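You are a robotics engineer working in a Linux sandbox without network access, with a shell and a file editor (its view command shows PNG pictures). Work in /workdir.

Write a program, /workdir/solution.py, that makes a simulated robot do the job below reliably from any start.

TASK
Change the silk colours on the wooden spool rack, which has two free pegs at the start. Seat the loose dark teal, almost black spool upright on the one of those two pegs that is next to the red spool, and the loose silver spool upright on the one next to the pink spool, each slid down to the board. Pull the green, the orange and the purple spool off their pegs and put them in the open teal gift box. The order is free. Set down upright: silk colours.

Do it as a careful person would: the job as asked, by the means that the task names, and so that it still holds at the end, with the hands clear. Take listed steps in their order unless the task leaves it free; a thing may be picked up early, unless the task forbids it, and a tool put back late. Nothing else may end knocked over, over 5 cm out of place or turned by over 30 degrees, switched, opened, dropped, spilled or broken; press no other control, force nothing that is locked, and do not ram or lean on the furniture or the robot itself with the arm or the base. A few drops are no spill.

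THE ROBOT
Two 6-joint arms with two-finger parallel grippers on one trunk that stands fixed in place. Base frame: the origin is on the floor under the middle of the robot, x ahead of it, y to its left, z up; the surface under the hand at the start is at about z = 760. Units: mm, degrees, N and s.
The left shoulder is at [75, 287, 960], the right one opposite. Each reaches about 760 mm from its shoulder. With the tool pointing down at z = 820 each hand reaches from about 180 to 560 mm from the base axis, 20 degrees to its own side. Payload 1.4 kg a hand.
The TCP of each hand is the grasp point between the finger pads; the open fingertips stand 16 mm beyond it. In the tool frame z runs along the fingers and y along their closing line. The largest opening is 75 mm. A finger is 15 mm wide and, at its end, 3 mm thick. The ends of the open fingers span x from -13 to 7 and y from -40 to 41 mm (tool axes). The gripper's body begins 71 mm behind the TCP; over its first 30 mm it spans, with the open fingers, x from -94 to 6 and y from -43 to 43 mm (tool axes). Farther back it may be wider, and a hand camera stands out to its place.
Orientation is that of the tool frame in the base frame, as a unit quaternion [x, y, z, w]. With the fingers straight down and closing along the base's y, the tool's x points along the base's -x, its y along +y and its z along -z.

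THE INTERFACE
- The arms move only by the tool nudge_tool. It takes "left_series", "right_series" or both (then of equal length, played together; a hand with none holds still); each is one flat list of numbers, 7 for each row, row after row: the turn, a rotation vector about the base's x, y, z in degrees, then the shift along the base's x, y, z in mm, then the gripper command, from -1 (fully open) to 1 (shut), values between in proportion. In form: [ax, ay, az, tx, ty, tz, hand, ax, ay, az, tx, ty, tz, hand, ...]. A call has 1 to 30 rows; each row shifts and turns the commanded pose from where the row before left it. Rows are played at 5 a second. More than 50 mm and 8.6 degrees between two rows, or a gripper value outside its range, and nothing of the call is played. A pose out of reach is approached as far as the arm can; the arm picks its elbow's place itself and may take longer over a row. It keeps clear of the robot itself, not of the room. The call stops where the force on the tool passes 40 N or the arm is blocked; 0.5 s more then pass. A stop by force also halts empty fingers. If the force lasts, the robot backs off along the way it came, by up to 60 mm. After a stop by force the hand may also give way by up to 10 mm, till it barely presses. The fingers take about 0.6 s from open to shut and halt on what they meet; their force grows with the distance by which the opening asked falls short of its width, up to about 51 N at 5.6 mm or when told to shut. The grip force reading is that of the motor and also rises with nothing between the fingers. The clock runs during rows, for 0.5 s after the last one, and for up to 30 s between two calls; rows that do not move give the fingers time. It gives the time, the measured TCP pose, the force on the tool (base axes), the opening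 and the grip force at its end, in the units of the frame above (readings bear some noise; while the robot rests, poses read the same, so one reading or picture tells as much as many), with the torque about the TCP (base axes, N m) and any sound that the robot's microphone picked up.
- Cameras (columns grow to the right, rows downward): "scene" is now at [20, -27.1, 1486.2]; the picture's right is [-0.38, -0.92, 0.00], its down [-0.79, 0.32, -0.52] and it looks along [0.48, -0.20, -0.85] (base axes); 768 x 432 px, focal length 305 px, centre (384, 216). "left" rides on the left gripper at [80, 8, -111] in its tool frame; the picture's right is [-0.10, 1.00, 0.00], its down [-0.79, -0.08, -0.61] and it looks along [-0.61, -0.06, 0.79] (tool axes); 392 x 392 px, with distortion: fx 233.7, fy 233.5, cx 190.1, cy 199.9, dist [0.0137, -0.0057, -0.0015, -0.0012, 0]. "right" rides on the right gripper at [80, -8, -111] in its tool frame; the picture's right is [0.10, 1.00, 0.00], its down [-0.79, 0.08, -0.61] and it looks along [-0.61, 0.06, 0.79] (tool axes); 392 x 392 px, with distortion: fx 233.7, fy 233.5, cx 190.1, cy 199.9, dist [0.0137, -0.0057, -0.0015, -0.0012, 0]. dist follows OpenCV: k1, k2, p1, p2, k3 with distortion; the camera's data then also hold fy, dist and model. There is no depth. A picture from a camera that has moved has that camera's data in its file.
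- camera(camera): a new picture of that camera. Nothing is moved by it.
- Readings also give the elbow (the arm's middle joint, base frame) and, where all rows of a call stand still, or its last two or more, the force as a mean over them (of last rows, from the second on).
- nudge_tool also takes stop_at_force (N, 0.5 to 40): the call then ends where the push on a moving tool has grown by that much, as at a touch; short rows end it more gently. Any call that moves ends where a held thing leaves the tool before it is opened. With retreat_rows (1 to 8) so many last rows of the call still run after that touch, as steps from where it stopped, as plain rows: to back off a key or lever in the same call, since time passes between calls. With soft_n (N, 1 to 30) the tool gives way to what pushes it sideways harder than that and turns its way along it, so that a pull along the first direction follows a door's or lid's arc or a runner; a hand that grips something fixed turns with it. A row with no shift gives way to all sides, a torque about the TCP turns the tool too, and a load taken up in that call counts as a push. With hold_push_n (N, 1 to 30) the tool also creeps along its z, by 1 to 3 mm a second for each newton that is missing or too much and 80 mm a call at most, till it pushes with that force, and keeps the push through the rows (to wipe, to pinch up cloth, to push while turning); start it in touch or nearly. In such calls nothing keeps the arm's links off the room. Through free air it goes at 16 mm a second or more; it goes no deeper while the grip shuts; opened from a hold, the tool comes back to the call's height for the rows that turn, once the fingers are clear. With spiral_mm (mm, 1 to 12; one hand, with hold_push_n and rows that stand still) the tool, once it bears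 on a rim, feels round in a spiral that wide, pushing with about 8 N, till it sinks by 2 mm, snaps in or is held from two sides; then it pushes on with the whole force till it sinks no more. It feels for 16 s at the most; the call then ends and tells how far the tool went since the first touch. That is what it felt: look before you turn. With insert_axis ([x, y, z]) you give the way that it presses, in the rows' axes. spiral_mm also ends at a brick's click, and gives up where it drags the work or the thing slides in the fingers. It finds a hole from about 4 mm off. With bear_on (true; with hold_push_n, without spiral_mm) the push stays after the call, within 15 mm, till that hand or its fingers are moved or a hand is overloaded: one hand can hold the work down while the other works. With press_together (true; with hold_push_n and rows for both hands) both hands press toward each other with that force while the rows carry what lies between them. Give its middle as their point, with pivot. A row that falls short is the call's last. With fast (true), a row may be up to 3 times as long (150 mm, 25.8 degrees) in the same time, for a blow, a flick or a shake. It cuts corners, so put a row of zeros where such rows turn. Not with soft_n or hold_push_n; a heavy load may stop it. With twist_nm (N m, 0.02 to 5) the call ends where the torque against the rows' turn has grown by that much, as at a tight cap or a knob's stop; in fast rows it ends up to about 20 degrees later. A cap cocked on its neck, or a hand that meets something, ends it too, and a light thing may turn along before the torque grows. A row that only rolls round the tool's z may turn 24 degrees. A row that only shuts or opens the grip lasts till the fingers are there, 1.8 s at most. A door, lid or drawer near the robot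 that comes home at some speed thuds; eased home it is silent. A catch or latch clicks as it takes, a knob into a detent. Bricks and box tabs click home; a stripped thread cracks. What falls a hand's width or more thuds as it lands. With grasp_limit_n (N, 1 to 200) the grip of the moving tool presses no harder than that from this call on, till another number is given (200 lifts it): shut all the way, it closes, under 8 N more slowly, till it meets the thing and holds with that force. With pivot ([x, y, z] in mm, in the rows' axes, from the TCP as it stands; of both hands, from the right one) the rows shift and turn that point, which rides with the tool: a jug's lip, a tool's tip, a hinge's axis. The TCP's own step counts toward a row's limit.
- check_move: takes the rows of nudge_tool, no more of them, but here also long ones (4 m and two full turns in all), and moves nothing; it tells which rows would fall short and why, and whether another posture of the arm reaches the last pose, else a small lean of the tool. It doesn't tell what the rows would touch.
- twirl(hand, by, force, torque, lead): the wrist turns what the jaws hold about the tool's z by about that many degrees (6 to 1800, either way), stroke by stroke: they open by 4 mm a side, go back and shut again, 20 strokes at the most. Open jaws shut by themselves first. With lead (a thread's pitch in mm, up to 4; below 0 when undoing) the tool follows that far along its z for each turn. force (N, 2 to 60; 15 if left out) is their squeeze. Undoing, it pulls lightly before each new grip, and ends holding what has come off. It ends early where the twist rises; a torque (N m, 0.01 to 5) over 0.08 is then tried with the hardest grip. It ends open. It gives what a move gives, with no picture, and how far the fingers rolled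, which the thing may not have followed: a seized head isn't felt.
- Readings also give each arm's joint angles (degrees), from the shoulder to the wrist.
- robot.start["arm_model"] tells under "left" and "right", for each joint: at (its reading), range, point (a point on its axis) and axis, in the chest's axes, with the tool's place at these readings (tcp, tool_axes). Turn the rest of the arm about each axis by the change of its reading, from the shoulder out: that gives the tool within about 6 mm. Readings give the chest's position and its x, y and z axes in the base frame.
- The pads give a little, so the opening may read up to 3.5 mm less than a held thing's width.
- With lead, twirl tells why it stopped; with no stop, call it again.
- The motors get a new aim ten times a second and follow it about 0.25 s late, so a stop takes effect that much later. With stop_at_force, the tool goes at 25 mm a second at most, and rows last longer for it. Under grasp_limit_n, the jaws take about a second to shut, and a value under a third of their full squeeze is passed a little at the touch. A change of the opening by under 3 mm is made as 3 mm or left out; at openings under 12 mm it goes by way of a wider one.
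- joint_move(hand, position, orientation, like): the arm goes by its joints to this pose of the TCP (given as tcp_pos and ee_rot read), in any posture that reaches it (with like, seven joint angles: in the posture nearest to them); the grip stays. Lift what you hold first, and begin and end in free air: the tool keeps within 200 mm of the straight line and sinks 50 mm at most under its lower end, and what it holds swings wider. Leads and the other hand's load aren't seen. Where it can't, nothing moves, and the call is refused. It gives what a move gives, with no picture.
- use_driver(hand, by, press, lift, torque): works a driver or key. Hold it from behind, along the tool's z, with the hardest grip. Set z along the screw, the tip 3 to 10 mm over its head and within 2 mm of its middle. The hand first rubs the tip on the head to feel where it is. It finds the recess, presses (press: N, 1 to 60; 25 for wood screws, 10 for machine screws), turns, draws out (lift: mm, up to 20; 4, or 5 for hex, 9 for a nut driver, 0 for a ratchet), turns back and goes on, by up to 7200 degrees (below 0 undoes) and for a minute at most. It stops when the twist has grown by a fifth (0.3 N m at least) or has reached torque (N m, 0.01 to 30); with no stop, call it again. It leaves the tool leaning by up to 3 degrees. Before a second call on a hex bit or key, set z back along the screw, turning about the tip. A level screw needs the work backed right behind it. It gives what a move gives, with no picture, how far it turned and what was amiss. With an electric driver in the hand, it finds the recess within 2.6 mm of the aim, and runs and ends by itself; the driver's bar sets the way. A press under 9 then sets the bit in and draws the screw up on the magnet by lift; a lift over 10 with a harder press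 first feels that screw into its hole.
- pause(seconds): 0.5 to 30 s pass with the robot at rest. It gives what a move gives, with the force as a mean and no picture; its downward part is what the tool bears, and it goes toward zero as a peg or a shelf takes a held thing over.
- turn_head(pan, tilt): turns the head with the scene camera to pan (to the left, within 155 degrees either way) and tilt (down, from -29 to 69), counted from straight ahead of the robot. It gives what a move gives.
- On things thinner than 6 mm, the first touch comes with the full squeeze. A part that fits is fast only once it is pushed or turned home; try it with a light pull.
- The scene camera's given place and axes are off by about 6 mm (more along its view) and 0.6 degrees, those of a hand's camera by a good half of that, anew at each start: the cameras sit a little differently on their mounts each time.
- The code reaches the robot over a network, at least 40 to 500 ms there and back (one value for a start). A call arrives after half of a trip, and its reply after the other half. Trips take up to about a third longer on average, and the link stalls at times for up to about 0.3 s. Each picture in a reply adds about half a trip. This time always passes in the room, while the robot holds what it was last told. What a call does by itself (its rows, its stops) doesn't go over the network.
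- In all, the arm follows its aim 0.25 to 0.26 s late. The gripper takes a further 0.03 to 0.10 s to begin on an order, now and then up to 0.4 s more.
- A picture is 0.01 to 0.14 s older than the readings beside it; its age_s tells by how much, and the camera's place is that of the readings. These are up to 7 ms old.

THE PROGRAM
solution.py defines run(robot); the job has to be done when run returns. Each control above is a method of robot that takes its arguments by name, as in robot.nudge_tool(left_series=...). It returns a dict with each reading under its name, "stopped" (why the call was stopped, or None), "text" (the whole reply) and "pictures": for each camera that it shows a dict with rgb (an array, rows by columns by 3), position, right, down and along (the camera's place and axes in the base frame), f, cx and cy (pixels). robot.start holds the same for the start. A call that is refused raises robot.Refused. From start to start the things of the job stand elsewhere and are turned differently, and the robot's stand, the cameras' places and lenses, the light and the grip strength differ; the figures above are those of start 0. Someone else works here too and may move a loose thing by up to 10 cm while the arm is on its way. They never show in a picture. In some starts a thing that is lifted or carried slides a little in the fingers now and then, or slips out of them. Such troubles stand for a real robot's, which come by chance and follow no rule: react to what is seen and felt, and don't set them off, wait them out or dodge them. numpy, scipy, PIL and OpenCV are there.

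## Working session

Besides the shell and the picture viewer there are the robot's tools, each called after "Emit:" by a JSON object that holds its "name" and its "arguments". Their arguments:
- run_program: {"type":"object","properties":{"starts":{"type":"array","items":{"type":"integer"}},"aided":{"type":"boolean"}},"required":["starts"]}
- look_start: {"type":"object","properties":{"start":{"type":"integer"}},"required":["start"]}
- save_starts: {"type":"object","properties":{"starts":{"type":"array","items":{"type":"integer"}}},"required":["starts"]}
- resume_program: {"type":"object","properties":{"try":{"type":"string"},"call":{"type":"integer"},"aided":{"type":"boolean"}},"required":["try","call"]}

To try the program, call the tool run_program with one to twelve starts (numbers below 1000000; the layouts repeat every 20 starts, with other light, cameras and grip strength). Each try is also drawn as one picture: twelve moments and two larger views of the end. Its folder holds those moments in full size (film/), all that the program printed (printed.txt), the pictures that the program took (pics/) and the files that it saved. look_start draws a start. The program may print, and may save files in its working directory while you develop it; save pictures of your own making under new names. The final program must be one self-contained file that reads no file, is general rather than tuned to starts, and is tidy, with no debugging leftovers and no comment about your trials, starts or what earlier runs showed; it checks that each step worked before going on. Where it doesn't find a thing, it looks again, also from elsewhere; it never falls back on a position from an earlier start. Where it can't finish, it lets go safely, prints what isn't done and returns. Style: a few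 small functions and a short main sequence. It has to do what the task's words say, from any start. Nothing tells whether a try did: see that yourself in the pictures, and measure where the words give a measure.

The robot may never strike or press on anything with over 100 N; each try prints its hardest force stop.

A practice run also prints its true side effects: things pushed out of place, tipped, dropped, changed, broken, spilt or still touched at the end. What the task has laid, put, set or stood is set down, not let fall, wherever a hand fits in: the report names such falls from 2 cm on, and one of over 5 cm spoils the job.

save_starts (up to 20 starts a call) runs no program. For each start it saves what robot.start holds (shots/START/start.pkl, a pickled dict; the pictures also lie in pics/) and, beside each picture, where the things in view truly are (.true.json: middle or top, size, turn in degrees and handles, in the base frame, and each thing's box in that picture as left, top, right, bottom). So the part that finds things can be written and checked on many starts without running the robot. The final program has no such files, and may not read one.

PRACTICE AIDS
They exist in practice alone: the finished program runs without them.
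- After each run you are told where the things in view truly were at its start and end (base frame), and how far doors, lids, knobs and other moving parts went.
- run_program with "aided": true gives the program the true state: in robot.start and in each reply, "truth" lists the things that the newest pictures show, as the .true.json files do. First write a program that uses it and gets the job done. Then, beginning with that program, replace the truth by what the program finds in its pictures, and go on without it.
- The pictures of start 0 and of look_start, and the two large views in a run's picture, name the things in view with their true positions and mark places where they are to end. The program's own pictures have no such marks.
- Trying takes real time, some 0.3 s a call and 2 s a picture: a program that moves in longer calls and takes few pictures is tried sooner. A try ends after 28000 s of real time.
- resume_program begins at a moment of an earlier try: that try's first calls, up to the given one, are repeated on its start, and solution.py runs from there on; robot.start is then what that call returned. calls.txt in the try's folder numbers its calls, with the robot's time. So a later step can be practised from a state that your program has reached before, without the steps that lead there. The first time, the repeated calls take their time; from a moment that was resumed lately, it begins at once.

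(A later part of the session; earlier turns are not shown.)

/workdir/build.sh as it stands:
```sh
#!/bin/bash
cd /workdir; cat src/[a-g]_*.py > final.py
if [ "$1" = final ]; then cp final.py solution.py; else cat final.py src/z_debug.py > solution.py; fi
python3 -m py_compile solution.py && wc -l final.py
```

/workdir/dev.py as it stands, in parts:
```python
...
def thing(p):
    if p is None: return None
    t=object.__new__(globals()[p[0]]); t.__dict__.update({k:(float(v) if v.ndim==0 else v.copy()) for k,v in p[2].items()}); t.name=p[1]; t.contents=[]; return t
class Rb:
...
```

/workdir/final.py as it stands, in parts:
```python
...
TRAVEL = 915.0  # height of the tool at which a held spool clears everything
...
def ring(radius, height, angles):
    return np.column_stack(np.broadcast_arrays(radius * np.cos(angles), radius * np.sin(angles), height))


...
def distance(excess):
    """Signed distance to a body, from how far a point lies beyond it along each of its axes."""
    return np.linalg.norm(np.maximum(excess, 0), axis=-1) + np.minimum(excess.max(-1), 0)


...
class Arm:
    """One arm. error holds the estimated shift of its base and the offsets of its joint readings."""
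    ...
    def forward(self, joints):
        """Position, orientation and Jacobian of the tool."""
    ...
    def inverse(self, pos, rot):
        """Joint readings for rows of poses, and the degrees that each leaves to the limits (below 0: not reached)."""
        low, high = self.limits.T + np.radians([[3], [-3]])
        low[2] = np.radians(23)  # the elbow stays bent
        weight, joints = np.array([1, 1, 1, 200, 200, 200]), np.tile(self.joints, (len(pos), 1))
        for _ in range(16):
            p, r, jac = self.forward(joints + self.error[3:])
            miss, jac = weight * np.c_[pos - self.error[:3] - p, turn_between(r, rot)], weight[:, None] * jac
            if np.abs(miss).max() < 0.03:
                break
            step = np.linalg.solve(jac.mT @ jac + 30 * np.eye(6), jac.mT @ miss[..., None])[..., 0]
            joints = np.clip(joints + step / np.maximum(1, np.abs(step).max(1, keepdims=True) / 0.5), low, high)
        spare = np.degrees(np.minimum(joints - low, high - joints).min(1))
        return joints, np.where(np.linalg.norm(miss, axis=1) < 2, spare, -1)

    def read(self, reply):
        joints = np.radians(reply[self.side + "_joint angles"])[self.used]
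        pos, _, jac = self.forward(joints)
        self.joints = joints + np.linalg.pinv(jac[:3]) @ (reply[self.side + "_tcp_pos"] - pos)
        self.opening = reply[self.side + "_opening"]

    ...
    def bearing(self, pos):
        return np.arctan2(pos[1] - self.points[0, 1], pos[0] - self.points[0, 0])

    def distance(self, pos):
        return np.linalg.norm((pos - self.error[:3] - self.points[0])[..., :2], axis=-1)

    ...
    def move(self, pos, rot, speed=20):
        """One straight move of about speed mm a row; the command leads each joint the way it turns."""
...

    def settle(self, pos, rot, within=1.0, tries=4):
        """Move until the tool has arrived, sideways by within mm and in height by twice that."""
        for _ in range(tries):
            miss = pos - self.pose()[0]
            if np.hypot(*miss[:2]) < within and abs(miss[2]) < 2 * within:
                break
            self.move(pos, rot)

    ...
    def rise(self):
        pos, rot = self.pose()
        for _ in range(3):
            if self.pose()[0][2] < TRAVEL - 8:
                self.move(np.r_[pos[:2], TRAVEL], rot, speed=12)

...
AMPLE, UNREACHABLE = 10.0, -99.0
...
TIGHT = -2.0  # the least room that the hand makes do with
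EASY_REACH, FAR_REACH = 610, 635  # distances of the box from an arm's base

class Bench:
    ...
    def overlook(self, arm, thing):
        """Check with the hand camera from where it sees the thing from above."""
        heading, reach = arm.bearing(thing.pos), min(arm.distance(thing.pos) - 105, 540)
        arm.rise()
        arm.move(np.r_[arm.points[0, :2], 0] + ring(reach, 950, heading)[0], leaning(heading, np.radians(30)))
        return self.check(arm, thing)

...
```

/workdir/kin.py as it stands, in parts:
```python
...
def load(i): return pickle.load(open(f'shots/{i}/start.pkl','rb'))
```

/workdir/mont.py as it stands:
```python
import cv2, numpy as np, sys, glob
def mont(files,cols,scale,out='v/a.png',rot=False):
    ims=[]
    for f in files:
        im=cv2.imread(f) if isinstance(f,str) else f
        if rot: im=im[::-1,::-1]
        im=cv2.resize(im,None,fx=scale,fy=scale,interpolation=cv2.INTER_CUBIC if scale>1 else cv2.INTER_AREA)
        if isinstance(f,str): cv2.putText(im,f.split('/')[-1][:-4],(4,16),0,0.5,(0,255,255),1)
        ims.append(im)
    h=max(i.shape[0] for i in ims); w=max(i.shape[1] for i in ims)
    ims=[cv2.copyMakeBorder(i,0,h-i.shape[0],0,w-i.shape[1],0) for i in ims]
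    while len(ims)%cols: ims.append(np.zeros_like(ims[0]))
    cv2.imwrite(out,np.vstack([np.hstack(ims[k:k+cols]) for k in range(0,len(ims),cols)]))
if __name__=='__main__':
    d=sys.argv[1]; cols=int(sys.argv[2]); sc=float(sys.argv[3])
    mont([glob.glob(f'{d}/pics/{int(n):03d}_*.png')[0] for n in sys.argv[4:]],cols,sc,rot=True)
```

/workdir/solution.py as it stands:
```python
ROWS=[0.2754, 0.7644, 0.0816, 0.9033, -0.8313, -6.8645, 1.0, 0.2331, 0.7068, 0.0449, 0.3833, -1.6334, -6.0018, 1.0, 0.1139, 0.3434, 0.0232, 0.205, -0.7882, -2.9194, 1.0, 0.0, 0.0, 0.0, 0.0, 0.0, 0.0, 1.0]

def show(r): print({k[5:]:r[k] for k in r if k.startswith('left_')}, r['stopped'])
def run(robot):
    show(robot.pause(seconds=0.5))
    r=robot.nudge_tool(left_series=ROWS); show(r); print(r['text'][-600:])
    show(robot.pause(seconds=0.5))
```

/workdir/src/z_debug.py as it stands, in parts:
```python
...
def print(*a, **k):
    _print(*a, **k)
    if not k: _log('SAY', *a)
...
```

```bash
cd /workdir && python3 - <<'E'
s=open('solution.py').read().split('\n')[0]
open('solution.py','w').write(s+'''
import numpy as np
def show(r): print(r['clock'],*[r['left_'+k] for k in ('tcp_pos','contact_force','joint angles')], r['stopped'])
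def run(robot):
    show(robot.nudge_tool(left_series=ROWS))
    for k in range(5): show(robot.pause(seconds=0.5))
    for k in range(4):
        show(robot.nudge_tool(left_series=[0,0,0,-1.5,0.5,0,1,0,0,0,-1.5,0.5,0,1])); show(robot.pause(seconds=0.5))
''')
E
cat > t58.py <<'E'
import pickle,glob,numpy as np,sys
np.set_printoptions(precision=1,suppress=True,linewidth=200)
for d in sys.argv[1:]:
    d='runs/'+d; st,LOG,PLAY=pickle.load(open(d+'/log.pkl','rb'))
    ev=[(int(l[1:].split(']')[0]),l.strip()[:50]) for l in open(d+'/out.txt') if any(k in l for k in('TAKE','PUT','SLIDE','SAY'))]
    mv={int(l[1:].split(']')[0]):l.strip() for l in open(d+'/moves.txt')}
    print(d); last=None
    for p in PLAY:
        if np.degrees(p[5][2])<32:
            e=[x for x in ev if x[0]<p[0]][-1][1]
            if e!=last: print(' ',e); last=e
            print('    ',np.degrees(p[5][2]).round(),np.degrees(p[5]-p[4][-1])[1:4],mv.get(p[0]))
E
python3 t58.py 019_start99 019_start107 019_start96 019_start95
```

```text
runs/019_start99
  [185] PUT Box [662.9 152.1 763. ] [ 25. -25.   3.]
     30.0 [ 0.2 -1.8  1.4] [188] l [661.  149.3 911.7] [ 4.4 -1.8  3.5] 1.1 [ 4.7 -2.5  2.5] 26.2
     32.0 [-0.3  0.   0.3] [190] l [661.  149.3 911.7] [-1.2 -0.3 -4.5] 0.7 [ 1.2 -1.6  0.3] 26.2
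     32.0 [ 0.7 -0.7  0.4] [191] l [661.  149.3 911.7] [ 0.4 -0.7  2.9] 0.4 [ 8.6 -3.8  0.8] 26.2
     24.0 [ 0.5 -0.7  0.8] [193] l [663.5 147.5 909.5] [-2.   0.1 -9.7] 1.3 [ 2.4 -0.8  1.4] 26.2
     26.0 [ 0.2  0.7 -0.2] [194] l [663.5 147.5 909.5] [ 0.5 -0.3 -0.9] 0.3 [-7.7  3.6 -3.8] 26.2
     21.0 [ 1.1 -2.3  1.4] [196] l [663.3 147.3 912.2] [-0.  -0.6 -3.9] 0.6 [ 5.1 -2.3  0.2] 26.2
     27.0 [0.1 0.7 0.1] [197] l [663.3 147.3 912.2] [-2.1  1.3 -5.6] 0.7 [-10.    3.3  -3. ] 26.2
     27.0 [-2.1  3.6 -1.7] [198] l [663.3 147.3 912.2] [-1.2 -0.2 -0.6] 0.1 [-6.2  2.3 -0.4] 26.2
     23.0 [-0.1  0.6  0.4] [199] l [663.3 147.3 912.2] [ -4.7   0.5 -15.7] 2.5 [-3.   0.7  0.4] 26.2
     32.0 [-0.3 -0.1  0.4] [206] l [663.1 147.5 895.6] [1.8 0.4 3. ] 0.4 [-1.4 -0.1  0.2] 26.2
     28.0 [ 1.  -1.4  0.9] [228] l [661.3 147.1 915. ] [-0.2 -0.  -8.4] 0.9 [ 9.9 -3.7  1.6] 29.9
     31.0 [ 0.8 -0.2  0.4] [229] l [661.3 147.1 915. ] [-1.5  0.9 -5.2] 0.6 [-2.   1.6 -1.4] 29.9
runs/019_start107
  [252] PUT Box [649.3 128.4 763. ] [ 20. -15.   3.]
     26.0 [ 1.8 -2.   2.1] [255] l [644.5 129.3 914.3] [ -3.3   2.2 -15.6] 2.4 [ 8.7 -4.2  0.3] 24.4
     31.0 [ 0.7  1.1 -0.3] [256] l [644.5 129.3 914.3] [ 0.8 -0.1 -3.8] 0.5 [-4.2  1.7 -3.6] 24.4
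     27.0 [0.2 0.4 0.3] [257] l [644.5 129.3 914.3] [-0.5  1.2 -6.6] 0.8 [-9.4  2.5 -2. ] 24.4
     29.0 [ 0.2  0.8 -0.6] [258] l [644.5 129.3 914.3] [ 0.6 -0.4  1.1] 0.4 [ 8.7 -2.9 -0.2] 24.4
  [265] PUT Box [644.5 131.9 763. ] [ 20. -10.   3.]
     32.0 [ 0.1 -1.1  1.1] [268] l [640.4 132.4 911. ] [ 1.8 -0.6 -0.9] 0.2 [-2.4  0.8  0.7] 24.4
     32.0 [-0.2  0.7 -0.9] [301] l [643.2 130.3 915. ] [ 1.  -0.2 -6.4] 0.3 [ 2.1 -0.6  0. ] 28.4
  [302] TAKE right orange 33 17 [ 608.9 -127.9  774.
     27.0 [ 0.1  0.9 -0.8] [303] l [645. 131. 915.] [-1.5 -0.4 -9.7] 1.0 [ 7.4 -1.7  0.7] 28.4
     23.0 [ 2.1 -3.3  1.9] [304] l [645. 131. 915.] [ 0.7 -0.1  6.4] 0.5 [ 9.  -3.3  0.5] 28.4
runs/019_start96
  [167] PUT Box [667.9 129.5 763. ] [ 25. -25.   3.]
     25.0 [ 2.1 -3.5  2. ] [199] l [666.5 131.5 915. ] [ -0.4  -0.9 -11.4] 1.5 [ 8.3 -2.1  0.9] 30.0
     30.0 [ 0.5 -1.   0.1] [200] l [666.5 131.5 915. ] [ 4.2  0.4 13.9] 2.2 [10.7 -1.6  1. ] 30.0
  [201] TAKE left orange 53 -37 [572.4 -84.  774. ] 
     30.0 [ 0.6 -0.8  0.4] None
runs/019_start95
  [159] PUT Box [653.1 100.9 763. ] [-10. -25.   3.]
     31.0 [ 0.3 -0.6  0.4] [163] l [652.8 100.  915. ] [ 1.9  0.6 -2. ] 0.3 [ 4.9 -1.6  0.7] 25.7
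     29.0 [ 0.6 -2.   1.6] [167] l [653.3  99.7 915. ] [-1.6 -1.2 -2.8] 0.8 [ 0.5  0.3 -0.2] 25.7
     31.0 [ 2.  -2.3  1.9] [168] l [653.3  99.7 915. ] [ -0.9   0.6 -11.2] 1.2 [11.  -2.9  1.3] 25.7
     32.0 [ 1.7 -1.6  1.4] [169] l [653.3  99.7 915. ] [-0.2 -0.8 -0.4] 0.2 [-8.8  1.9 -2.7] 25.7
```

Emit:
{"name": "resume_program", "arguments": {"try": "019_start92", "call": 541, "aided": true}}

```text
start 92: the program ran to its end; ended at 1170 s after 14 calls; force stops 1, the hardest at 40 N; side effects: gift box was pushed out of place; spool green is still touched; picture: runs/021_start92/film.png
truly, at the start (base frame, mm): spare silk spool middle [532.0, 64.0, 788.0], turned 7.0 degrees; second front peg top [600.0, -49.0, 774.0], turned -135.0 degrees; spare silk spool middle [419.0, -112.0, 788.0], turned 149.0 degrees; fourth front peg top [532.0, -117.0, 774.0], turned -135.0 degrees; silk thread spool middle [611.0, -127.0, 802.0], turned -119.0 degrees; gift box middle [742.0, 27.0, 796.0], turned -40.0 degrees; silk thread spool middle [679.0, -59.0, 802.0], turned 147.0 degrees; silk thread spool middle [641.0, -93.0, 802.0], turned -166.0 degrees; silk thread spool middle [464.0, -183.0, 802.0], turned 100.0 degrees; silk thread spool middle [498.0, -153.0, 802.0], turned 53.0 degrees; silk thread spool middle [508.0, -228.0, 802.0], turned 22.0 degrees; silk thread spool middle [541.0, -196.0, 802.0], turned -25.0 degrees; silk thread spool middle [568.0, -83.0, 802.0], turned -41.0 degrees; silk thread spool middle [576.0, -159.0, 802.0], turned -72.0 degrees; spool rack middle [571.0, -122.0, 791.0], turned -135.0 degrees
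truly, at the end (base frame, mm): spare silk spool middle [599.0, -50.0, 802.0], turned -13.0 degrees; second front peg top [600.0, -49.0, 774.0], turned -135.0 degrees; spare silk spool middle [534.0, -116.0, 802.0], turned 143.0 degrees; fourth front peg top [532.0, -117.0, 774.0], turned -135.0 degrees; silk thread spool middle [674.0, 105.0, 791.0], turned -66.0 degrees; gift box middle [641.0, 106.0, 796.0], turned -41.0 degrees; silk thread spool middle [640.0, 110.0, 866.0], turned 111.0 degrees; silk thread spool middle [646.0, 75.0, 791.0], turned -134.0 degrees; silk thread spool middle [635.0, -16.0, 802.0], turned -135.0 degrees; silk thread spool middle [568.0, -83.0, 802.0], turned -41.0 degrees; spool rack middle [571.0, -122.0, 791.0], turned -135.0 degrees; oval stone middle [327.0, -529.0, 765.0], turned -128.0 degrees; silk strand middle [875.0, 46.0, 761.0]; oval stone middle [348.0, -530.0, 765.0], turned -56.0 degrees; silk thread spool middle [576.0, -159.0, 802.0], turned -72.0 degrees; oval stone middle [353.0, -547.0, 765.0], turned -125.0 degrees
1151.5 [650.1, 102.9, 898.5] [7.2, -1.2, 0.2] [16.8, 64.2, 0.0, 30.8, 46.7, 80.7, -12.2] stopped in row 4 (left hand): the force on the tool passed its limit at 40 N (the readings are from after the stop); the commanded pose is now the measured one
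1152.9 [652.7, 102.4, 903.2] [13.3, -3.1, 2.2] [16.8, 64.2, 0.0, 30.1, 46.4, 80.7, -12.2] None
1154.3 [652.7, 102.4, 903.3] [13.2, -4.7, 1.4] [16.8, 64.2, 0.0, 30.1, 46.4, 80.7, -12.2] None
1155.7 [652.7, 102.4, 903.4] [12.2, -3.8, 1.1] [16.8, 64.2, 0.0, 30.2, 46.4, 80.7, -12.2] None
1157.2 [652.6, 102.4, 903.4] [12.0, -3.6, 0.5] [16.8, 64.2, 0.0, 30.2, 46.4, 80.7, -12.2] None
1158.6 [652.6, 102.4, 903.5] [12.3, -3.2, 0.7] [16.8, 64.2, 0.0, 30.2, 46.4, 80.7, -12.2] None
1159.9 [652.3, 102.4, 915.1] [12.1, -3.6, 2.1] [16.8, 61.4, 0.0, 33.7, 44.4, 80.7, -12.2] None
1161.3 [651.3, 102.7, 912.5] [10.7, -3.2, 1.8] [16.8, 61.4, 0.0, 34.0, 44.4, 80.7, -12.2] None
1162.6 [648.8, 103.3, 913.4] [13.6, -3.7, 1.2] [16.9, 59.5, 0.0, 37.5, 42.6, 80.7, -12.1] None
1164.1 [647.7, 103.6, 911.2] [10.6, -2.9, 1.5] [16.9, 59.5, 0.0, 37.8, 42.6, 80.7, -12.1] None
1165.4 [644.2, 104.8, 908.6] [9.3, -3.3, 1.2] [16.8, 58.3, 0.0, 40.5, 41.5, 80.7, -12.2] None
1166.9 [644.1, 104.8, 908.5] [9.5, -3.2, 0.5] [16.8, 58.3, 0.0, 40.6, 41.5, 80.7, -12.1] None
1168.2 [641.2, 106.1, 909.8] [9.3, -2.1, 0.5] [16.8, 56.6, 0.0, 43.5, 40.1, 80.7, -12.1] None
1169.7 [641.1, 106.1, 909.7] [9.1, -1.9, 1.8] [16.8, 56.6, 0.0, 43.6, 40.1, 80.7, -12.1] None
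```

```bash
cd /workdir && cat pack.py; cat mock.py; diff /tmp/src_013/f_plan.py src/f_plan.py; python3 - <<'E'
import json,glob,numpy as np
for k in range(20):
    f=glob.glob(f'shots/{k}/pics/*scene*.true.json') or glob.glob(f'shots/{k}/*scene*.true.json')
    t=json.load(open(f[0])); t=t if isinstance(t,list) else t.get('things',t)
    b=[x for x in t if x['name']=='gift box']
    if b: c=np.array(b[0]['centre'][:2]); print(k,c,round(np.linalg.norm(c-[75,287])),round(np.linalg.norm(c-[75,-287])),end=' | ')
E
```

```text
# planner-only test of the box packing:  pack.py FILE layouts...
import sys
src=open('dev.py').read().replace("open('final.py')","open(sys.argv[1])"); exec(src)
m=open('mock.py').read().split("import sys,io,contextlib")[1].split("_take,_put")[0]
m=m.replace("b.spools[n]=Spool(P(t))","b.spools[n]=Spool(b.pegs[b.site_of[n]].pos)")
m=m.replace("""+(f"({b.spot_for(a.held_name,a,a.held,b.things())[0]:.1f})" if base is not b.board else str(base.local(f)[:2].round().astype(int))); return _put(b,a,base,f,h)""",
"""+(clear(b,a,f,h) if base is b.box else ''); _put(b,a,base,f,h)
        if base is b.box: b.box.contents[-1].pos=f+turn(h*UP)@(rng.normal(0,1,3)*[1.5,.8,0])""")
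import io,contextlib
ALL=[]
def clear(b,a,f,h):
    p,r=tool_pose(a.held,f,h); F=p+np.vstack(Fingers(2*a.held.radius+globals().get('BOX_PLAY',RELEASE_PLAY)-.6*(RELEASE_PLAY<7)).clouds())@r.T
    fn=min([Peg.gap(s,F).min() for s in b.box.contents]+[30]); wn=min([np.linalg.norm((s.pos-f)[:2])-27 for s in b.box.contents]+[30])
    fw=Board.gap(b.box,F).min(); ww=46.5-13.5-np.abs(b.box.local(f)[:2]).max(); sp=min(a.inverse(np.array([p,np.r_[p[:2],TRAVEL]]),np.array([r,r]))[1])
    ALL.append((fn,wn,fw,ww,sp)); return f"[{fn:.1f} {wn:.1f}|{fw:.1f} {ww:.0f}|{sp:.0f}]" if b.box.contents else ''
exec(m); _take,_put,_slide=Bench.take,Bench.put,Bench.slide_box
for i in sys.argv[2:]: trial(int(i)%20,int(i))
A=np.array(ALL); print('finger-nb, waist-nb, finger-wall, waist-wall, spare\nmin',A.min(0),'\n10%',np.percentile(A,10,axis=0),'\n25%',np.percentile(A,25,axis=0))
# kinematic mock: ideal arm, no vision; tests the planner on all layouts
exec(open('dev.py').read())
import sys,io,contextlib
def trial(i,seed):
    rng=np.random.default_rng(seed); st=kin.load(i); st['pictures']['scene']; th=kin.truth(i); log=[]
    class R(Rb):
        class Refused(Exception): pass
    def play(a,cmds,**k):
        pos,rot,_=a.forward(np.vstack([a.command,cmds])); assert np.linalg.norm(np.diff(pos,axis=0),axis=1).max()<50 and np.degrees(np.linalg.norm(turn_between(rot[:-1],rot[1:]),axis=1)).max()<8.6
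        a.joints=a.command=cmds[-1]; a.opening=(1-a.grip)*37.5 if a.grip<1 else 26 if not getattr(a,'pinch',0) else 1
    def look(a,W):
        a.error[:3]=a.bias+rng.normal(0,1.5,3); a.oriented=True; return {}
    Arm.play,Arm.look,Arm.slack=play,look,np.zeros(6)
    def survey(b):
        for a in b.arms: a.park(); a.bias=getattr(a,'bias',rng.normal(0,3,3))
        b.stale=False
        if b.board: return
        r=[t for t in th if t['name']=='spool rack'][0]; off=np.r_[rng.normal(0,8,2),0]; P=lambda t:np.r_[t['centre'][:2],760]+off
        b.board=Board(P(r),turn(np.radians(r['yaw'])*UP)); b.pegs=[Peg(p) for p in b.board.world(SITES)]
        x=[t for t in th if t['name']=='gift box'][0]; b.box=Box(P(x),turn(np.radians(x['yaw'])*UP))
        b.site_of=dict(red=0,teal=1,silver=3,pink=4,green=6,orange=7,purple=8); nm={v:k for k,v in b.site_of.items()}
        b.spools={nm.get(k,k):Spool(p.pos) for k,p in enumerate(b.pegs) if k not in(1,3)}
        for s in b.spools.values(): s.radius=13.5
        for a in b.arms: a.bias+=off
        for n in SEATS:
            t=[t for t in th if t['name']=='spare silk spool' and t['size'][0]==(25 if n=='teal' else 26)][0]; b.spools[n]=Spool(P(t))
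        b.bare=np.float32((b.board.local(grid(*AREA,[760]))[:,1]+205).clip(0)).reshape(len(AREA[0]),-1)
    Bench.survey=survey
    def take(b,a,n,g,h):
        p,r=tool_pose(g,b.spools[n].pos,h); c=b.board.local(p+r@a.mount[0]); rm=room(a,p[None],r[None],a.cloud(2*g.radius+TAKE_PLAY),b.things(b.spools[n]))[0]
        log.append(f"{n[:2]}:{a.side[0].upper()}{np.degrees(np.arccos(-g.rot[2,2])):.0f}({rm:.0f})"+("BACK" if c[1]>50 and c[2]<75 else "")); return _take(b,a,n,g,h)
    def put(b,a,base,f,h):
        log[-1]+=f">{type(base).__name__[:3]}"+(f"({b.spot_for(a.held_name,a,a.held,b.things())[0]:.1f})" if base is not b.board else str(base.local(f)[:2].round().astype(int))); return _put(b,a,base,f,h)
    def slide(b,a,s):
        sp,g,f=best_pinch(b.box,a,s,b.things()); log.append(f"SL{s[:2].round().astype(int)}r{sp:.1f}t{np.degrees(np.arccos(-f[2,2])):.0f}"); a.pinch=1; r=_slide(b,a,s); a.pinch=0; b.box.move_to(b.box.pos+s,b.box.rot); return r
    Bench.take,Bench.put,Bench.slide_box=take,put,slide
    out=io.StringIO(); t=time.process_time()
    with contextlib.redirect_stdout(out): run(R(st))
    print(i,' '.join(log),'|',out.getvalue().replace('Starting afresh, since ','').replace('All five spools are in their places.','OK').replace('\n','; ')[:300],round(time.process_time()-t),flush=True)
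_take,_put,_slide=Bench.take,Bench.put,Bench.slide_box
for i in sys.argv[1:]: trial(int(i)%20,int(i))
8c8
< TAKE_PLAY, RELEASE_PLAY, PINCH_OPENING = 16, 7, 26
---
> TAKE_PLAY, RELEASE_PLAY, PINCH_OPENING = 16, 4.5, 26
38c38
<     result[able] = np.minimum(gaps.min(1, initial=AMPLE), spare[able] / 3 - 3)
---
>     result[able] = np.minimum(gaps.min(1, initial=AMPLE), spare[able] / 2 - 3)
62,63c62,64
<     cells = grid(*[np.arange(-6, 7)] * 2)
<     feet = box.world(np.c_[5 * cells, np.full(len(cells), FLOOR)])
---
>     half = 6 if more else 10
>     cells, pitch = grid(*[np.arange(-half, half + 1)] * 2), 30 / half
>     feet = box.world(np.c_[pitch * cells, np.full(len(cells), FLOOR)])
71,73c72,74
<         apart = 5 * grid(*[np.arange(-12, 13)] * 2, [0]) @ box.rot.T
<         index = (cells[None] - cells[:, None] + 12) @ [25, 1]
<         beside = [Spool(np.zeros(3)).gap(apart[:, None] + points).min(1)[index] for points in clouds]
---
>         apart = pitch * grid(*[np.arange(-2 * half, 2 * half + 1)] * 2, [0]) @ box.rot.T
>         index = (cells[None] - cells[:, None] + 2 * half) @ [4 * half + 1, 1]
>         beside = [grasp.gap(grasp.world(apart[:, None] + points)).min(1)[index] for points in clouds]
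0 [623.  47.] 598 642 | 1 [520. 171.] 460 639 | 2 [682. 104.] 634 722 | 3 [707.  84.] 664 733 | 4 [643. 132.] 589 706 | 5 [562. 115.] 516 631 | 6 [597. 156.] 538 685 | 7 [681.  93.] 636 715 | 8 [627. 175.] 563 720 | 9 [655. 144.] 597 723 | 10 [716.  52.] 683 725 | 11 [564.  65.] 537 603 | 12 [742.  27.] 716 737 | 13 [603. 169.] 541 698 | 14 [655. 163.] 593 734 | 15 [640. 127.] 587 700 | 16 [638. 141.] 582 707 | 17 [651. 152.] 592 724 | 18 [634. 199.] 566 741 | 19 [718.  91.] 672 746 | 
```

```bash
cd /workdir && cat > t59.py <<'E'
import pickle,glob,numpy as np,re
rows=[]
for d in sorted(glob.glob('runs/01[2-9]_*')):
    try: st,LOG,PLAY=pickle.load(open(d+'/log.pkl','rb'))
    except Exception: continue
    P={p[0]:p for p in PLAY}
    for l in open(d+'/moves.txt'):
        v=[float(x) for x in re.findall(r'-?\d+\.?\d*',l)]
        p=P.get(int(v[0]))
        if p is None: continue
        rows.append([np.degrees(min(p[5][2],p[4][-1][2])),v[6],np.hypot(v[4],v[5]),v[7],v[3]])
e=np.array(rows)
for lo in list(range(20,50,2))+[50,60,70,80]:
    m=(e[:,0]>=lo)&(e[:,0]<lo+(2 if lo<50 else 10))
    if m.any(): print(lo,m.sum(),'dz',np.percentile(e[m,1],[0,5,50,95,100]).round(),'xy',np.percentile(e[m,2],[50,95,100]).round(1),'ang',np.percentile(e[m,3],[50,95,100]).round(1))
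E
python3 t59.py
```

```text
20 1 dz [-4. -4. -4. -4. -4.] xy [0.6 0.6 0.6] ang [0.6 0.6 0.6]
22 3 dz [-16. -14.  -1.   6.   6.] xy [1.2 4.4 4.7] ang [0.5 2.3 2.5]
24 4 dz [-16. -15. -11.  -2.  -1.] xy [1.5 3.7 4. ] ang [1.4 2.3 2.4]
26 5 dz [-10.  -9.  -6.   7.   7.] xy [1.6 2.3 2.5] ang [0.7 1.  1. ]
28 12 dz [-8. -6. -1.  5.  5.] xy [0.8 2.6 3.1] ang [0.4 0.8 0.9]
30 23 dz [-13. -11.  -1.  12.  14.] xy [1.4 4.1 4.8] ang [0.5 1.2 2.2]
32 27 dz [-11.  -6.  -2.  10.  13.] xy [1.3 2.7 3.9] ang [0.5 1.1 1.7]
34 39 dz [-9. -7. -0.  8. 20.] xy [1.1 2.8 4.5] ang [0.4 1.1 1.9]
36 46 dz [-16.  -8.  -1.   5.  16.] xy [1.4 3.6 5.2] ang [0.4 1.4 2. ]
38 62 dz [-9. -7. -1.  2. 10.] xy [1.1 2.6 4.2] ang [0.3 1.  1.4]
40 113 dz [-10.  -5.  -1.   4.   9.] xy [1.1 2.5 4.8] ang [0.4 0.9 1.5]
42 187 dz [-13.  -5.  -0.   5.  11.] xy [1.  2.6 4.8] ang [0.4 0.8 1.8]
44 195 dz [-14.  -5.  -0.   5.  13.] xy [1.  2.4 4.5] ang [0.3 0.7 1.6]
46 309 dz [-17.  -7.  -0.   5.  11.] xy [1.2 2.6 5.3] ang [0.3 0.8 1.8]
48 350 dz [-12.  -6.  -1.   4.  10.] xy [1.  2.7 5.4] ang [0.3 0.8 1.6]
50 2999 dz [-13.  -6.  -1.   4.  15.] xy [1.1 2.6 6.7] ang [0.3 0.8 2.2]
60 2200 dz [-10.  -5.  -1.   3.  16.] xy [ 1.   2.5 13. ] ang [0.3 0.7 3.7]
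70 1489 dz [-8. -4. -1.  3. 16.] xy [1.  2.7 7.1] ang [0.3 0.7 2.1]
80 1512 dz [-7. -4. -1.  2.  6.] xy [1.  2.6 4.8] ang [0.3 0.7 1.2]
```

```bash
cd /workdir && export OMP_NUM_THREADS=1; ./build.sh >/dev/null; sed 's/np.radians(23)/np.radians(31)/' final.py > /tmp/vA.py; sed 's/np.radians(23)/np.radians(31)/; s/= 610, 635/= 588, 615/' final.py > /tmp/vB.py
(timeout 560 python3 pack.py /tmp/vA.py 12 10 19 7 2 0 9 15 > /tmp/A.txt 2>&1 &  timeout 560 python3 pack.py /tmp/vB.py 12 10 19 7 2 3 14 16 > /tmp/B.txt 2>&1; wait); cat /tmp/A.txt /tmp/B.txt
```

```text
12 SL[-108   84]r2.2t69 pu:R33(6)>Boa pu:L45(10)>Box or:R45(7)>Boa or:L45(10)>Box[4.1 12.4|4.7 13|11] gr:R61(3)>Boa gr:L37(10)>Box[9.7 6.3|3.3 21|12] SL[ 94 -73]r3.5t65 | OK;  136
10 SL[-92  20]r5.5t61 pu:R25(7)>Boa pu:L45(10)>Box or:R37(10)>Boa or:L41(10)>Box[8.4 14.2|2.8 13|15] gr:R49(7)>Boa gr:L41(10)>Box[2.8 11.4|0.3 12|15] SL[ 74 -16]r2.3t57 | OK;  140
19 SL[-76  28]r6.8t61 pu:L49(5)>Box or:L49(5)>Box[6.4 14.6|4.4 13|21] gr:L49(4)>Box[6.3 9.4|6.5 24|40] SL[ 59 -22]r5.9t57 | OK;  52
7 SL[-44  12]r7.8t53 pu:R25(6)>Boa pu:L45(10)>Box or:R37(10)>Boa or:L41(10)>Box[11.5 18.9|3.2 13|13] gr:R49(7)>Boa gr:L37(10)>Box[5.4 5.9|3.4 15|12] SL[27 -7]r4.2t41 | OK;  113
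2 SL[-36  20]r7.4t49 pu:L53(6)>Box or:L49(6)>Box[7.5 17.7|3.9 8|13] gr:L49(7)>Box[6.1 4.6|4.3 30|30] SL[ 20 -11]r7.6t45 | OK;  46
0 pu:L53(6)>Box or:L49(6)>Box[4.3 12.9|1.9 8|17] gr:L49(7)>Box[10.4 7.8|3.4 30|37] | OK;  61
12 SL[-124   92]r2.2t69 pu:R33(6)>Boa pu:L41(10)>Box or:R45(7)>Boa or:L41(10)>Box[7.9 14.8|4.3 13|16] gr:R61(3)>Boa gr:L37(10)>Box[6.4 6.8|3.8 21|18] SL[110 -81]r2.8t61 | OK;  148
10 SL[-108   44]r5.5t61 pu:R25(7)>Boa pu:L41(10)>Box or:R37(10)>Boa or:L41(10)>Box[11.3 9.6|3.0 18|26] gr:R49(7)>Boa gr:L41(10)>Box[3.9 13.0|2.4 12|19] SL[ 91 -37]r3.4t57 | OK;  145
19 SL[-100   28]r6.8t61 pu:L49(5)>Box or:L49(5)>Box[4.6 13.8|4.4 13|33] gr:L49(4)>Box[9.0 7.5|3.9 24|50] SL[ 83 -23]r5.6t57 | OK;  63
7 SL[-68  12]r7.8t53 pu:R25(6)>Boa pu:L41(10)>Box or:R37(10)>Boa or:L41(10)>Box[7.8 15.4|3.7 13|18] gr:R49(7)>Boa gr:L33(10)>Box[5.1 5.8|5.2 15|15] SL[50 -9]r4.5t41 | OK;  131
2 SL[-60  20]r7.4t49 pu:L49(6)>Box or:L49(6)>Box[4.1 13.6|3.4 8|28] gr:L49(7)>Box[9.1 6.2|1.7 30|43] SL[ 43 -14]r7.6t45 | OK;  56
```

```bash
cd /workdir && cat > t60.py <<'E'
exec(open('dev.py').read())
import sys
for d in sys.argv[1:]:
    st,LOG,PLAY=pickle.load(open(f'runs/{d}/log.pkl','rb'))
    ev=[(int(l[1:].split(']')[0]),l.strip()[:60]) for l in open(f'runs/{d}/out.txt') if any(k in l for k in('TAKE','PUT','SLIDE','SURVEY'))]+[(9999,'')]
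    print(d)
    for (n,e),(m,_) in zip(ev,ev[1:]):
        P=[p for p in PLAY if n<p[0]<=m]
        if P and ('SLIDE' in e or min(p[5][2] for p in P)<np.radians(42)):
            p=min(P,key=lambda p:p[5][2]); a=Arm(Rb(st),p[1]); pos,rot,_=a.forward(p[5])
            print('  ',e,'min elbow',np.degrees(p[5][2]).round(),'at',p[0],pos.round(),'tilt',np.degrees(np.arccos(-rot[2,2])).round())
E
python3 t60.py 012_start72 019_start92 019_start110 019_start99 019_start107 019_start109 019_start104 018_start85 017_start85 013_start89 012_start75
```

```text
012_start72
   [134] SLIDE [-84  76   0] min elbow 49.0 at 140 [696. -15. 946.] tilt 72.0
   [266] PUT Box [691.2  82.3 763. ] [ -5. -30.   3.] -30 t 458 min elbow 34.0 at 273 [684.  75. 931.] tilt 52.0
   [519] PUT Box [655.1  95.6 763. ] [-20.  10.   3.] -54 t 853 min elbow 39.0 at 520 [642.  90. 928.] tilt 46.0
   [567] SLIDE [ 62.2 -70.6   0. ] min elbow 56.0 at 609 [688.  -7. 943.] tilt 71.0
019_start92
   [10] TAKE right teal 37 38 [530.4  61.7 760. ] t 39.7 min elbow 42.0 at 38 [534.  63. 920.] tilt 37.0
   [38] PUT Peg [597.8 -52.  774. ] [0. 0. 0.] 37 t 90.5 min elbow 40.0 at 60 [601. -48. 911.] tilt 36.0
   [61] TAKE right silver 21 28 [ 416.4 -113.9  760. ] t 127.5 min elbow 39.0 at 62 [601. -48. 912.] tilt 36.0
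   [115] SLIDE [-92  76   0] min elbow 44.0 at 121 [701. -21. 949.] tilt 72.0
   [159] TAKE left purple 53 -38 [ 608.9 -130.2  774. ] t 312.9 min elbow 30.0 at 164 [ 602. -137.  948.] tilt 60.0
   [172] TAKE right purple 33 17 [ 608.4 -130.8  774. ] t 377.2 min elbow 41.0 at 208 [ 612. -127.  911.] tilt 32.0
   [304] TAKE right orange 45 -5 [638.6 -96.7 774. ] t 646.4 min elbow 41.0 at 342 [640. -93. 919.] tilt 44.0
   [407] PUT Box [658.   62.4 763. ] [-20. -25.   3.] -55 t 864 min elbow 41.0 at 441 [662.  63. 941.] tilt 55.0
   [442] TAKE left green 61 -30 [676.6 -62.5 774. ] t 921.8 min elbow 40.0 at 443 [663.  63. 942.] tilt 55.0
   [534] PUT Box [652.4 101.1 763. ] [6. 6. 3.] -31 t 1137.9 min elbow 32.0 at 537 [660. 101. 925.] tilt 44.0
019_start110
   [123] SLIDE [-92  36   0] min elbow 40.0 at 129 [681.  19. 915.] tilt 60.0
   [297] TAKE right orange 29 18 [ 610.4 -116.3  774. ] t 589.4 min elbow 41.0 at 302 [ 609. -121.  921.] tilt 32.0
   [392] PUT Box [660.7  91.  763. ] [ 20. -30.   3.] -32 t 796 min elbow 31.0 at 395 [657.  82. 914.] tilt 44.0
   [429] TAKE left green 61 -33 [647.4 -82.1 774. ] t 856.5 min elbow 31.0 at 430 [659.  79. 920.] tilt 44.0
   [501] SLIDE [ 75.5 -31.8   0. ] min elbow 44.0 at 537 [667.  24. 917.] tilt 57.0
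019_start99
   [120] SLIDE [-84  36   0] min elbow 42.0 at 126 [701.  49. 906.] tilt 58.0
   [185] PUT Box [662.9 152.1 763. ] [ 25. -25.   3.] 20 t 346. min elbow 21.0 at 196 [669. 141. 904.] tilt 46.0
   [230] TAKE left orange 49 -37 [570.5 -87.5 774. ] t 410.6 min elbow 33.0 at 231 [664. 143. 902.] tilt 47.0
   [260] PUT Box [657.8 105.4 763. ] [-20. -30.   3.] -40 t 469 min elbow 40.0 at 286 [654. 105. 904.] tilt 44.0
   [287] TAKE left green 53 -33 [609.7 -52.3 774. ] t 510.6 min elbow 40.0 at 288 [654. 105. 904.] tilt 44.0
   [349] SLIDE [ 69.6 -33.    0. ] min elbow 43.0 at 382 [687.  55. 905.] tilt 54.0
   [385] SURVEY board [ 500.4 -115.5  760. ] box [702.7 107.8 7 min elbow 38.0 at 389 [577. 142. 942.] tilt 26.0
019_start107
   [119] SLIDE [-52  20   0] min elbow 42.0 at 127 [669.  51. 905.] tilt 50.0
   [252] PUT Box [649.3 128.4 763. ] [ 20. -15.   3.] -6 t 501. min elbow 26.0 at 255 [645. 134. 894.] tilt 35.0
   [262] SURVEY board [ 538.4 -155.9  760. ] box [628.9 115.9 7 min elbow 41.0 at 264 [459. -68. 950.] tilt 28.0
   [265] PUT Box [644.5 131.9 763. ] [ 20. -10.   3.] -6 t 539. min elbow 32.0 at 301 [649. 130. 902.] tilt 38.0
   [302] TAKE right orange 33 17 [ 608.9 -127.9  774. ] t 597.5 min elbow 23.0 at 304 [650. 130. 916.] tilt 38.0
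   [369] TAKE left orange 45 -59 [ 353.6 -183.6  760. ] t 727.9 min elbow 40.0 at 372 [455. -67. 945.] tilt 26.0
   [398] PUT Box [646.5  92.2 763. ] [-15. -25.   3.] -18 t 798 min elbow 42.0 at 427 [647.  95. 903.] tilt 41.0
   [496] TAKE left green 37 -50 [ 419.4 -121.3  760. ] t 994.1 min elbow 41.0 at 501 [455. -67. 944.] tilt 27.0
   [575] SLIDE [ 37.6 -13.1   0. ] min elbow 39.0 at 577 [455. -65. 948.] tilt 26.0
   [611] SURVEY board [ 538.4 -155.9  760. ] box [668.7 102.1 7 min elbow 40.0 at 615 [574. 134. 944.] tilt 26.0
019_start109
   [223] PUT Box [687.2 157.  763. ] [25.  5.  3.] -3 t 418.5 min elbow 34.0 at 229 [673. 156. 924.] tilt 43.0
   [335] PUT Box [651.  150.8 763. ] [-10.  15.   3.] 33 t 638. min elbow 30.0 at 341 [635. 145. 928.] tilt 47.0
   [365] TAKE right green 61 57 [689.8 -60.7 774. ] t 684.6 min elbow 39.0 at 372 [678. -67. 916.] tilt 62.0
   [465] PUT Box [673.8 120.3 763. ] [ -3. -24.   3.] -27 t 909 min elbow 36.0 at 470 [659. 118. 924.] tilt 43.0
019_start104
   [235] PUT Box [659.9 151.1 763. ] [20. 20.  3.] 32 t 419.1 min elbow 33.0 at 236 [649. 139. 926.] tilt 51.0
   [267] TAKE left green 49 -29 [643.6 -26.7 774. ] t 465.7 min elbow 35.0 at 268 [649. 142. 926.] tilt 52.0
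018_start85
   [120] TAKE left purple 49 -34 [ 508.  -158.5  774. ] t 192.1 min elbow 42.0 at 130 [ 509. -155.  912.] tilt 47.0
   [320] PUT Box [541.6 123.8 763. ] [-12.  21.   3.] 52 t 600. min elbow 26.0 at 323 [543. 120. 914.] tilt 44.0
017_start85
   [273] TAKE left purple 49 -32 [ 521.8 -147.2  774. ] t 563.2 min elbow 37.0 at 307 [ 520. -145.  909.] tilt 46.0
   [400] TAKE left green 49 -36 [588.3 -80.8 774. ] t 862.5 min elbow 32.0 at 405 [589. -77. 912.] tilt 46.0
013_start89
   [125] TAKE left purple 57 -38 [ 609.3 -129.9  774. ] t 205.7 min elbow 39.0 at 131 [ 601. -130.  926.] tilt 59.0
   [282] PUT Box [664.4 122.1 763. ] [ -0. -20.   3.] -3 t 491. min elbow 29.0 at 318 [658. 121. 926.] tilt 42.0
   [405] PUT Box [660.6 152.4 763. ] [10. 10.  3.] -51 t 699.5 min elbow 35.0 at 444 [665. 155. 923.] tilt 47.0
012_start75
   [239] PUT Box [640.  105.8 763. ] [-20. -15.   3.] -64 t 370 min elbow 28.0 at 243 [636. 105. 931.] tilt 47.0
   [252] PUT Box [637.3 113.9 763. ] [-20.  -5.   3.] -64 t 400 min elbow 35.0 at 253 [631. 106. 917.] tilt 47.0
   [281] TAKE left green 41 -31 [580.4 -18.6 774. ] t 438.8 min elbow 38.0 at 282 [631. 110. 925.] tilt 47.0
```

```bash
cd /workdir && cp -r src /tmp/src_019 && python3 - <<'E'
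import re
def sub(f,a,b):
    s=open(f).read(); assert s.count(a)==1,(f,a,s.count(a)); open(f,'w').write(s.replace(a,b))
sub('src/d_arm.py',"low[2] = np.radians(23)  # the elbow stays bent","low[2] = np.radians(31)  # with a straighter elbow the arm sways")
sub('src/d_arm.py','''    def settle(self''','''    def move_near(self, pos, rot, speed=20):
        """Move to the pose, drawn back towards the base as far as it takes to keep the elbow well bent."""
        places = pos - ring(np.arange(0, 80, 3), 0, self.bearing(pos))
        self.move(places[np.argmax(self.inverse(places, rot)[0][:, 2] > np.radians(41))], rot, speed)

    def settle(self''')
sub('src/d_arm.py',"self.move(np.r_[pos[:2], TRAVEL], rot, speed=12)","self.move_near(np.r_[pos[:2], TRAVEL], rot, speed=12)")
sub('src/g_task.py',"min(arm.distance(thing.pos) - 105, 540)","min(arm.distance(thing.pos) - 105, 530)")
sub('src/g_task.py',"arm.move(np.r_[arm.points[0, :2], 0]","arm.move_near(np.r_[arm.points[0, :2], 0]")
sub('src/g_task.py',"= 610, 635","= 590, 615")
sub('src/f_plan.py',"spare[able] / 2 - 3)","np.interp(spare[able], [0, 9, 20], [-2, -1, AMPLE]))")
E
./build.sh; export OMP_NUM_THREADS=1; cp final.py /tmp/vC.py
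(timeout 570 python3 pack.py /tmp/vC.py 12 19 2 0 9 15 16 > /tmp/A.txt 2>&1 &  timeout 570 python3 pack.py /tmp/vC.py 10 7 3 14 4 17 5 > /tmp/B.txt 2>&1; wait); cat /tmp/A.txt /tmp/B.txt
```

```text
1084 final.py
12 SL[-124   92]r2.2t69 pu:R33(8)>Boa pu:L41(10)>Box or:R45(9)>Boa or:L41(10)>Box[7.9 14.8|4.3 13|16] gr:R61(3)>Boa gr:L37(10)>Box[6.4 6.8|3.8 21|18] SL[110 -81]r2.8t61 | OK;  150
19 SL[-100   20]r9.5t61 pu:L49(5)>Box or:L49(6)>Box[4.5 13.8|4.4 13|32] gr:L49(3)>Box[9.2 7.5|4.3 24|49] SL[ 82 -16]r5.7t57 | OK;  65
2 SL[-60  12]r10.0t49 pu:L49(6)>Box or:L49(6)>Box[5.2 17.8|2.9 8|27] gr:L49(9)>Box[5.4 5.2|2.1 30|42] SL[42 -8]r7.6t45 | OK;  58
0 SL[-28   4]r9.6t41 pu:L53(6)>Box or:L53(7)>Box[5.7 12.3|3.1 13|43] gr:L49(10)>Box[6.6 8.0|3.7 27|48] | OK;  80
9 SL[-36 -20]r10.0t45 pu:L61(5)>Box or:R45(9)>Boa or:L45(10)>Box[16.1 8.2|1.7 13|18] gr:R61(3)>Boa gr:L41(10)>Box[5.4 7.4|3.9 21|18] SL[20 11]r7.2t41 | OK;  124
15 pu:L45(5)>Box or:L45(9)>Box[6.6 20.4|4.8 8|17] gr:L53(10)>Box[2.0 7.8|1.3 12|14] | OK;  54
10 SL[-108   36]r6.9t61 pu:R25(10)>Boa pu:L41(10)>Box or:R33(8)>Boa or:L41(10)>Box[5.8 13.3|2.5 13|23] gr:R49(7)>Boa gr:L37(10)>Box[4.4 13.0|3.1 15|18] SL[ 91 -30]r0.3t49 | OK;  146
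7 SL[-60  28]r10.0t53 pu:R25(9)>Boa pu:L41(10)>Box or:R37(10)>Boa or:L37(10)>Box[5.2 14.2|2.5 13|19] gr:R45(6)>Boa gr:L33(10)>Box[5.0 9.8|2.4 15|15] SL[ 44 -20]r3.7t49 | OK;  129
3 SL[-84  36]r6.9t53 pu:L49(5)>Box or:L49(6)>Box[7.1 17.5|1.2 8|40] gr:L53(10)>Box[1.4 3.1|-0.8 30|56] SL[ 67 -29]r5.1t49 | OK;  76
14 pu:L45(5)>Box or:L41(6)>Box[5.2 13.1|3.3 13|13] gr:L41(4)>Box[5.9 12.5|2.9 12|21] | OK;  50
4 pu:L49(4)>Box or:L49(2)>Box[4.8 13.4|2.2 8|30] gr:L53(5)>Box[2.6 4.1|0.5 24|34] | OK;  58
17 pu:L49(5)>Box or:L49(6)>Box[7.7 18.1|4.6 13|15] gr:L49(5)>Box[4.6 5.6|3.7 27|40] | OK;  49
```

```bash
cd /workdir; export OMP_NUM_THREADS=1; nohup nice -n 19 python3 pack.py /tmp/vC.py 1 5 6 8 11 13 16 18 23 24 35 43 44 55 20 22 29 34 36 37 39 > /tmp/C.txt 2>&1 &
sleep 1; tail -5 solution.py | cut -c1-100
```

```text
    try: _run(_Robot(robot))
    except Exception:
        tb = traceback.format_exc(); _log('\n'.join(l for l in tb.split('\n') if l.startswith('  Fil
    pickle.dump(({k: v for k, v in robot.start.items()}, _LOG, _PLAY), open('log.pkl', 'wb'))
    _log('END clock', _S['clock'], 'cpu', time.process_time() - t)
```

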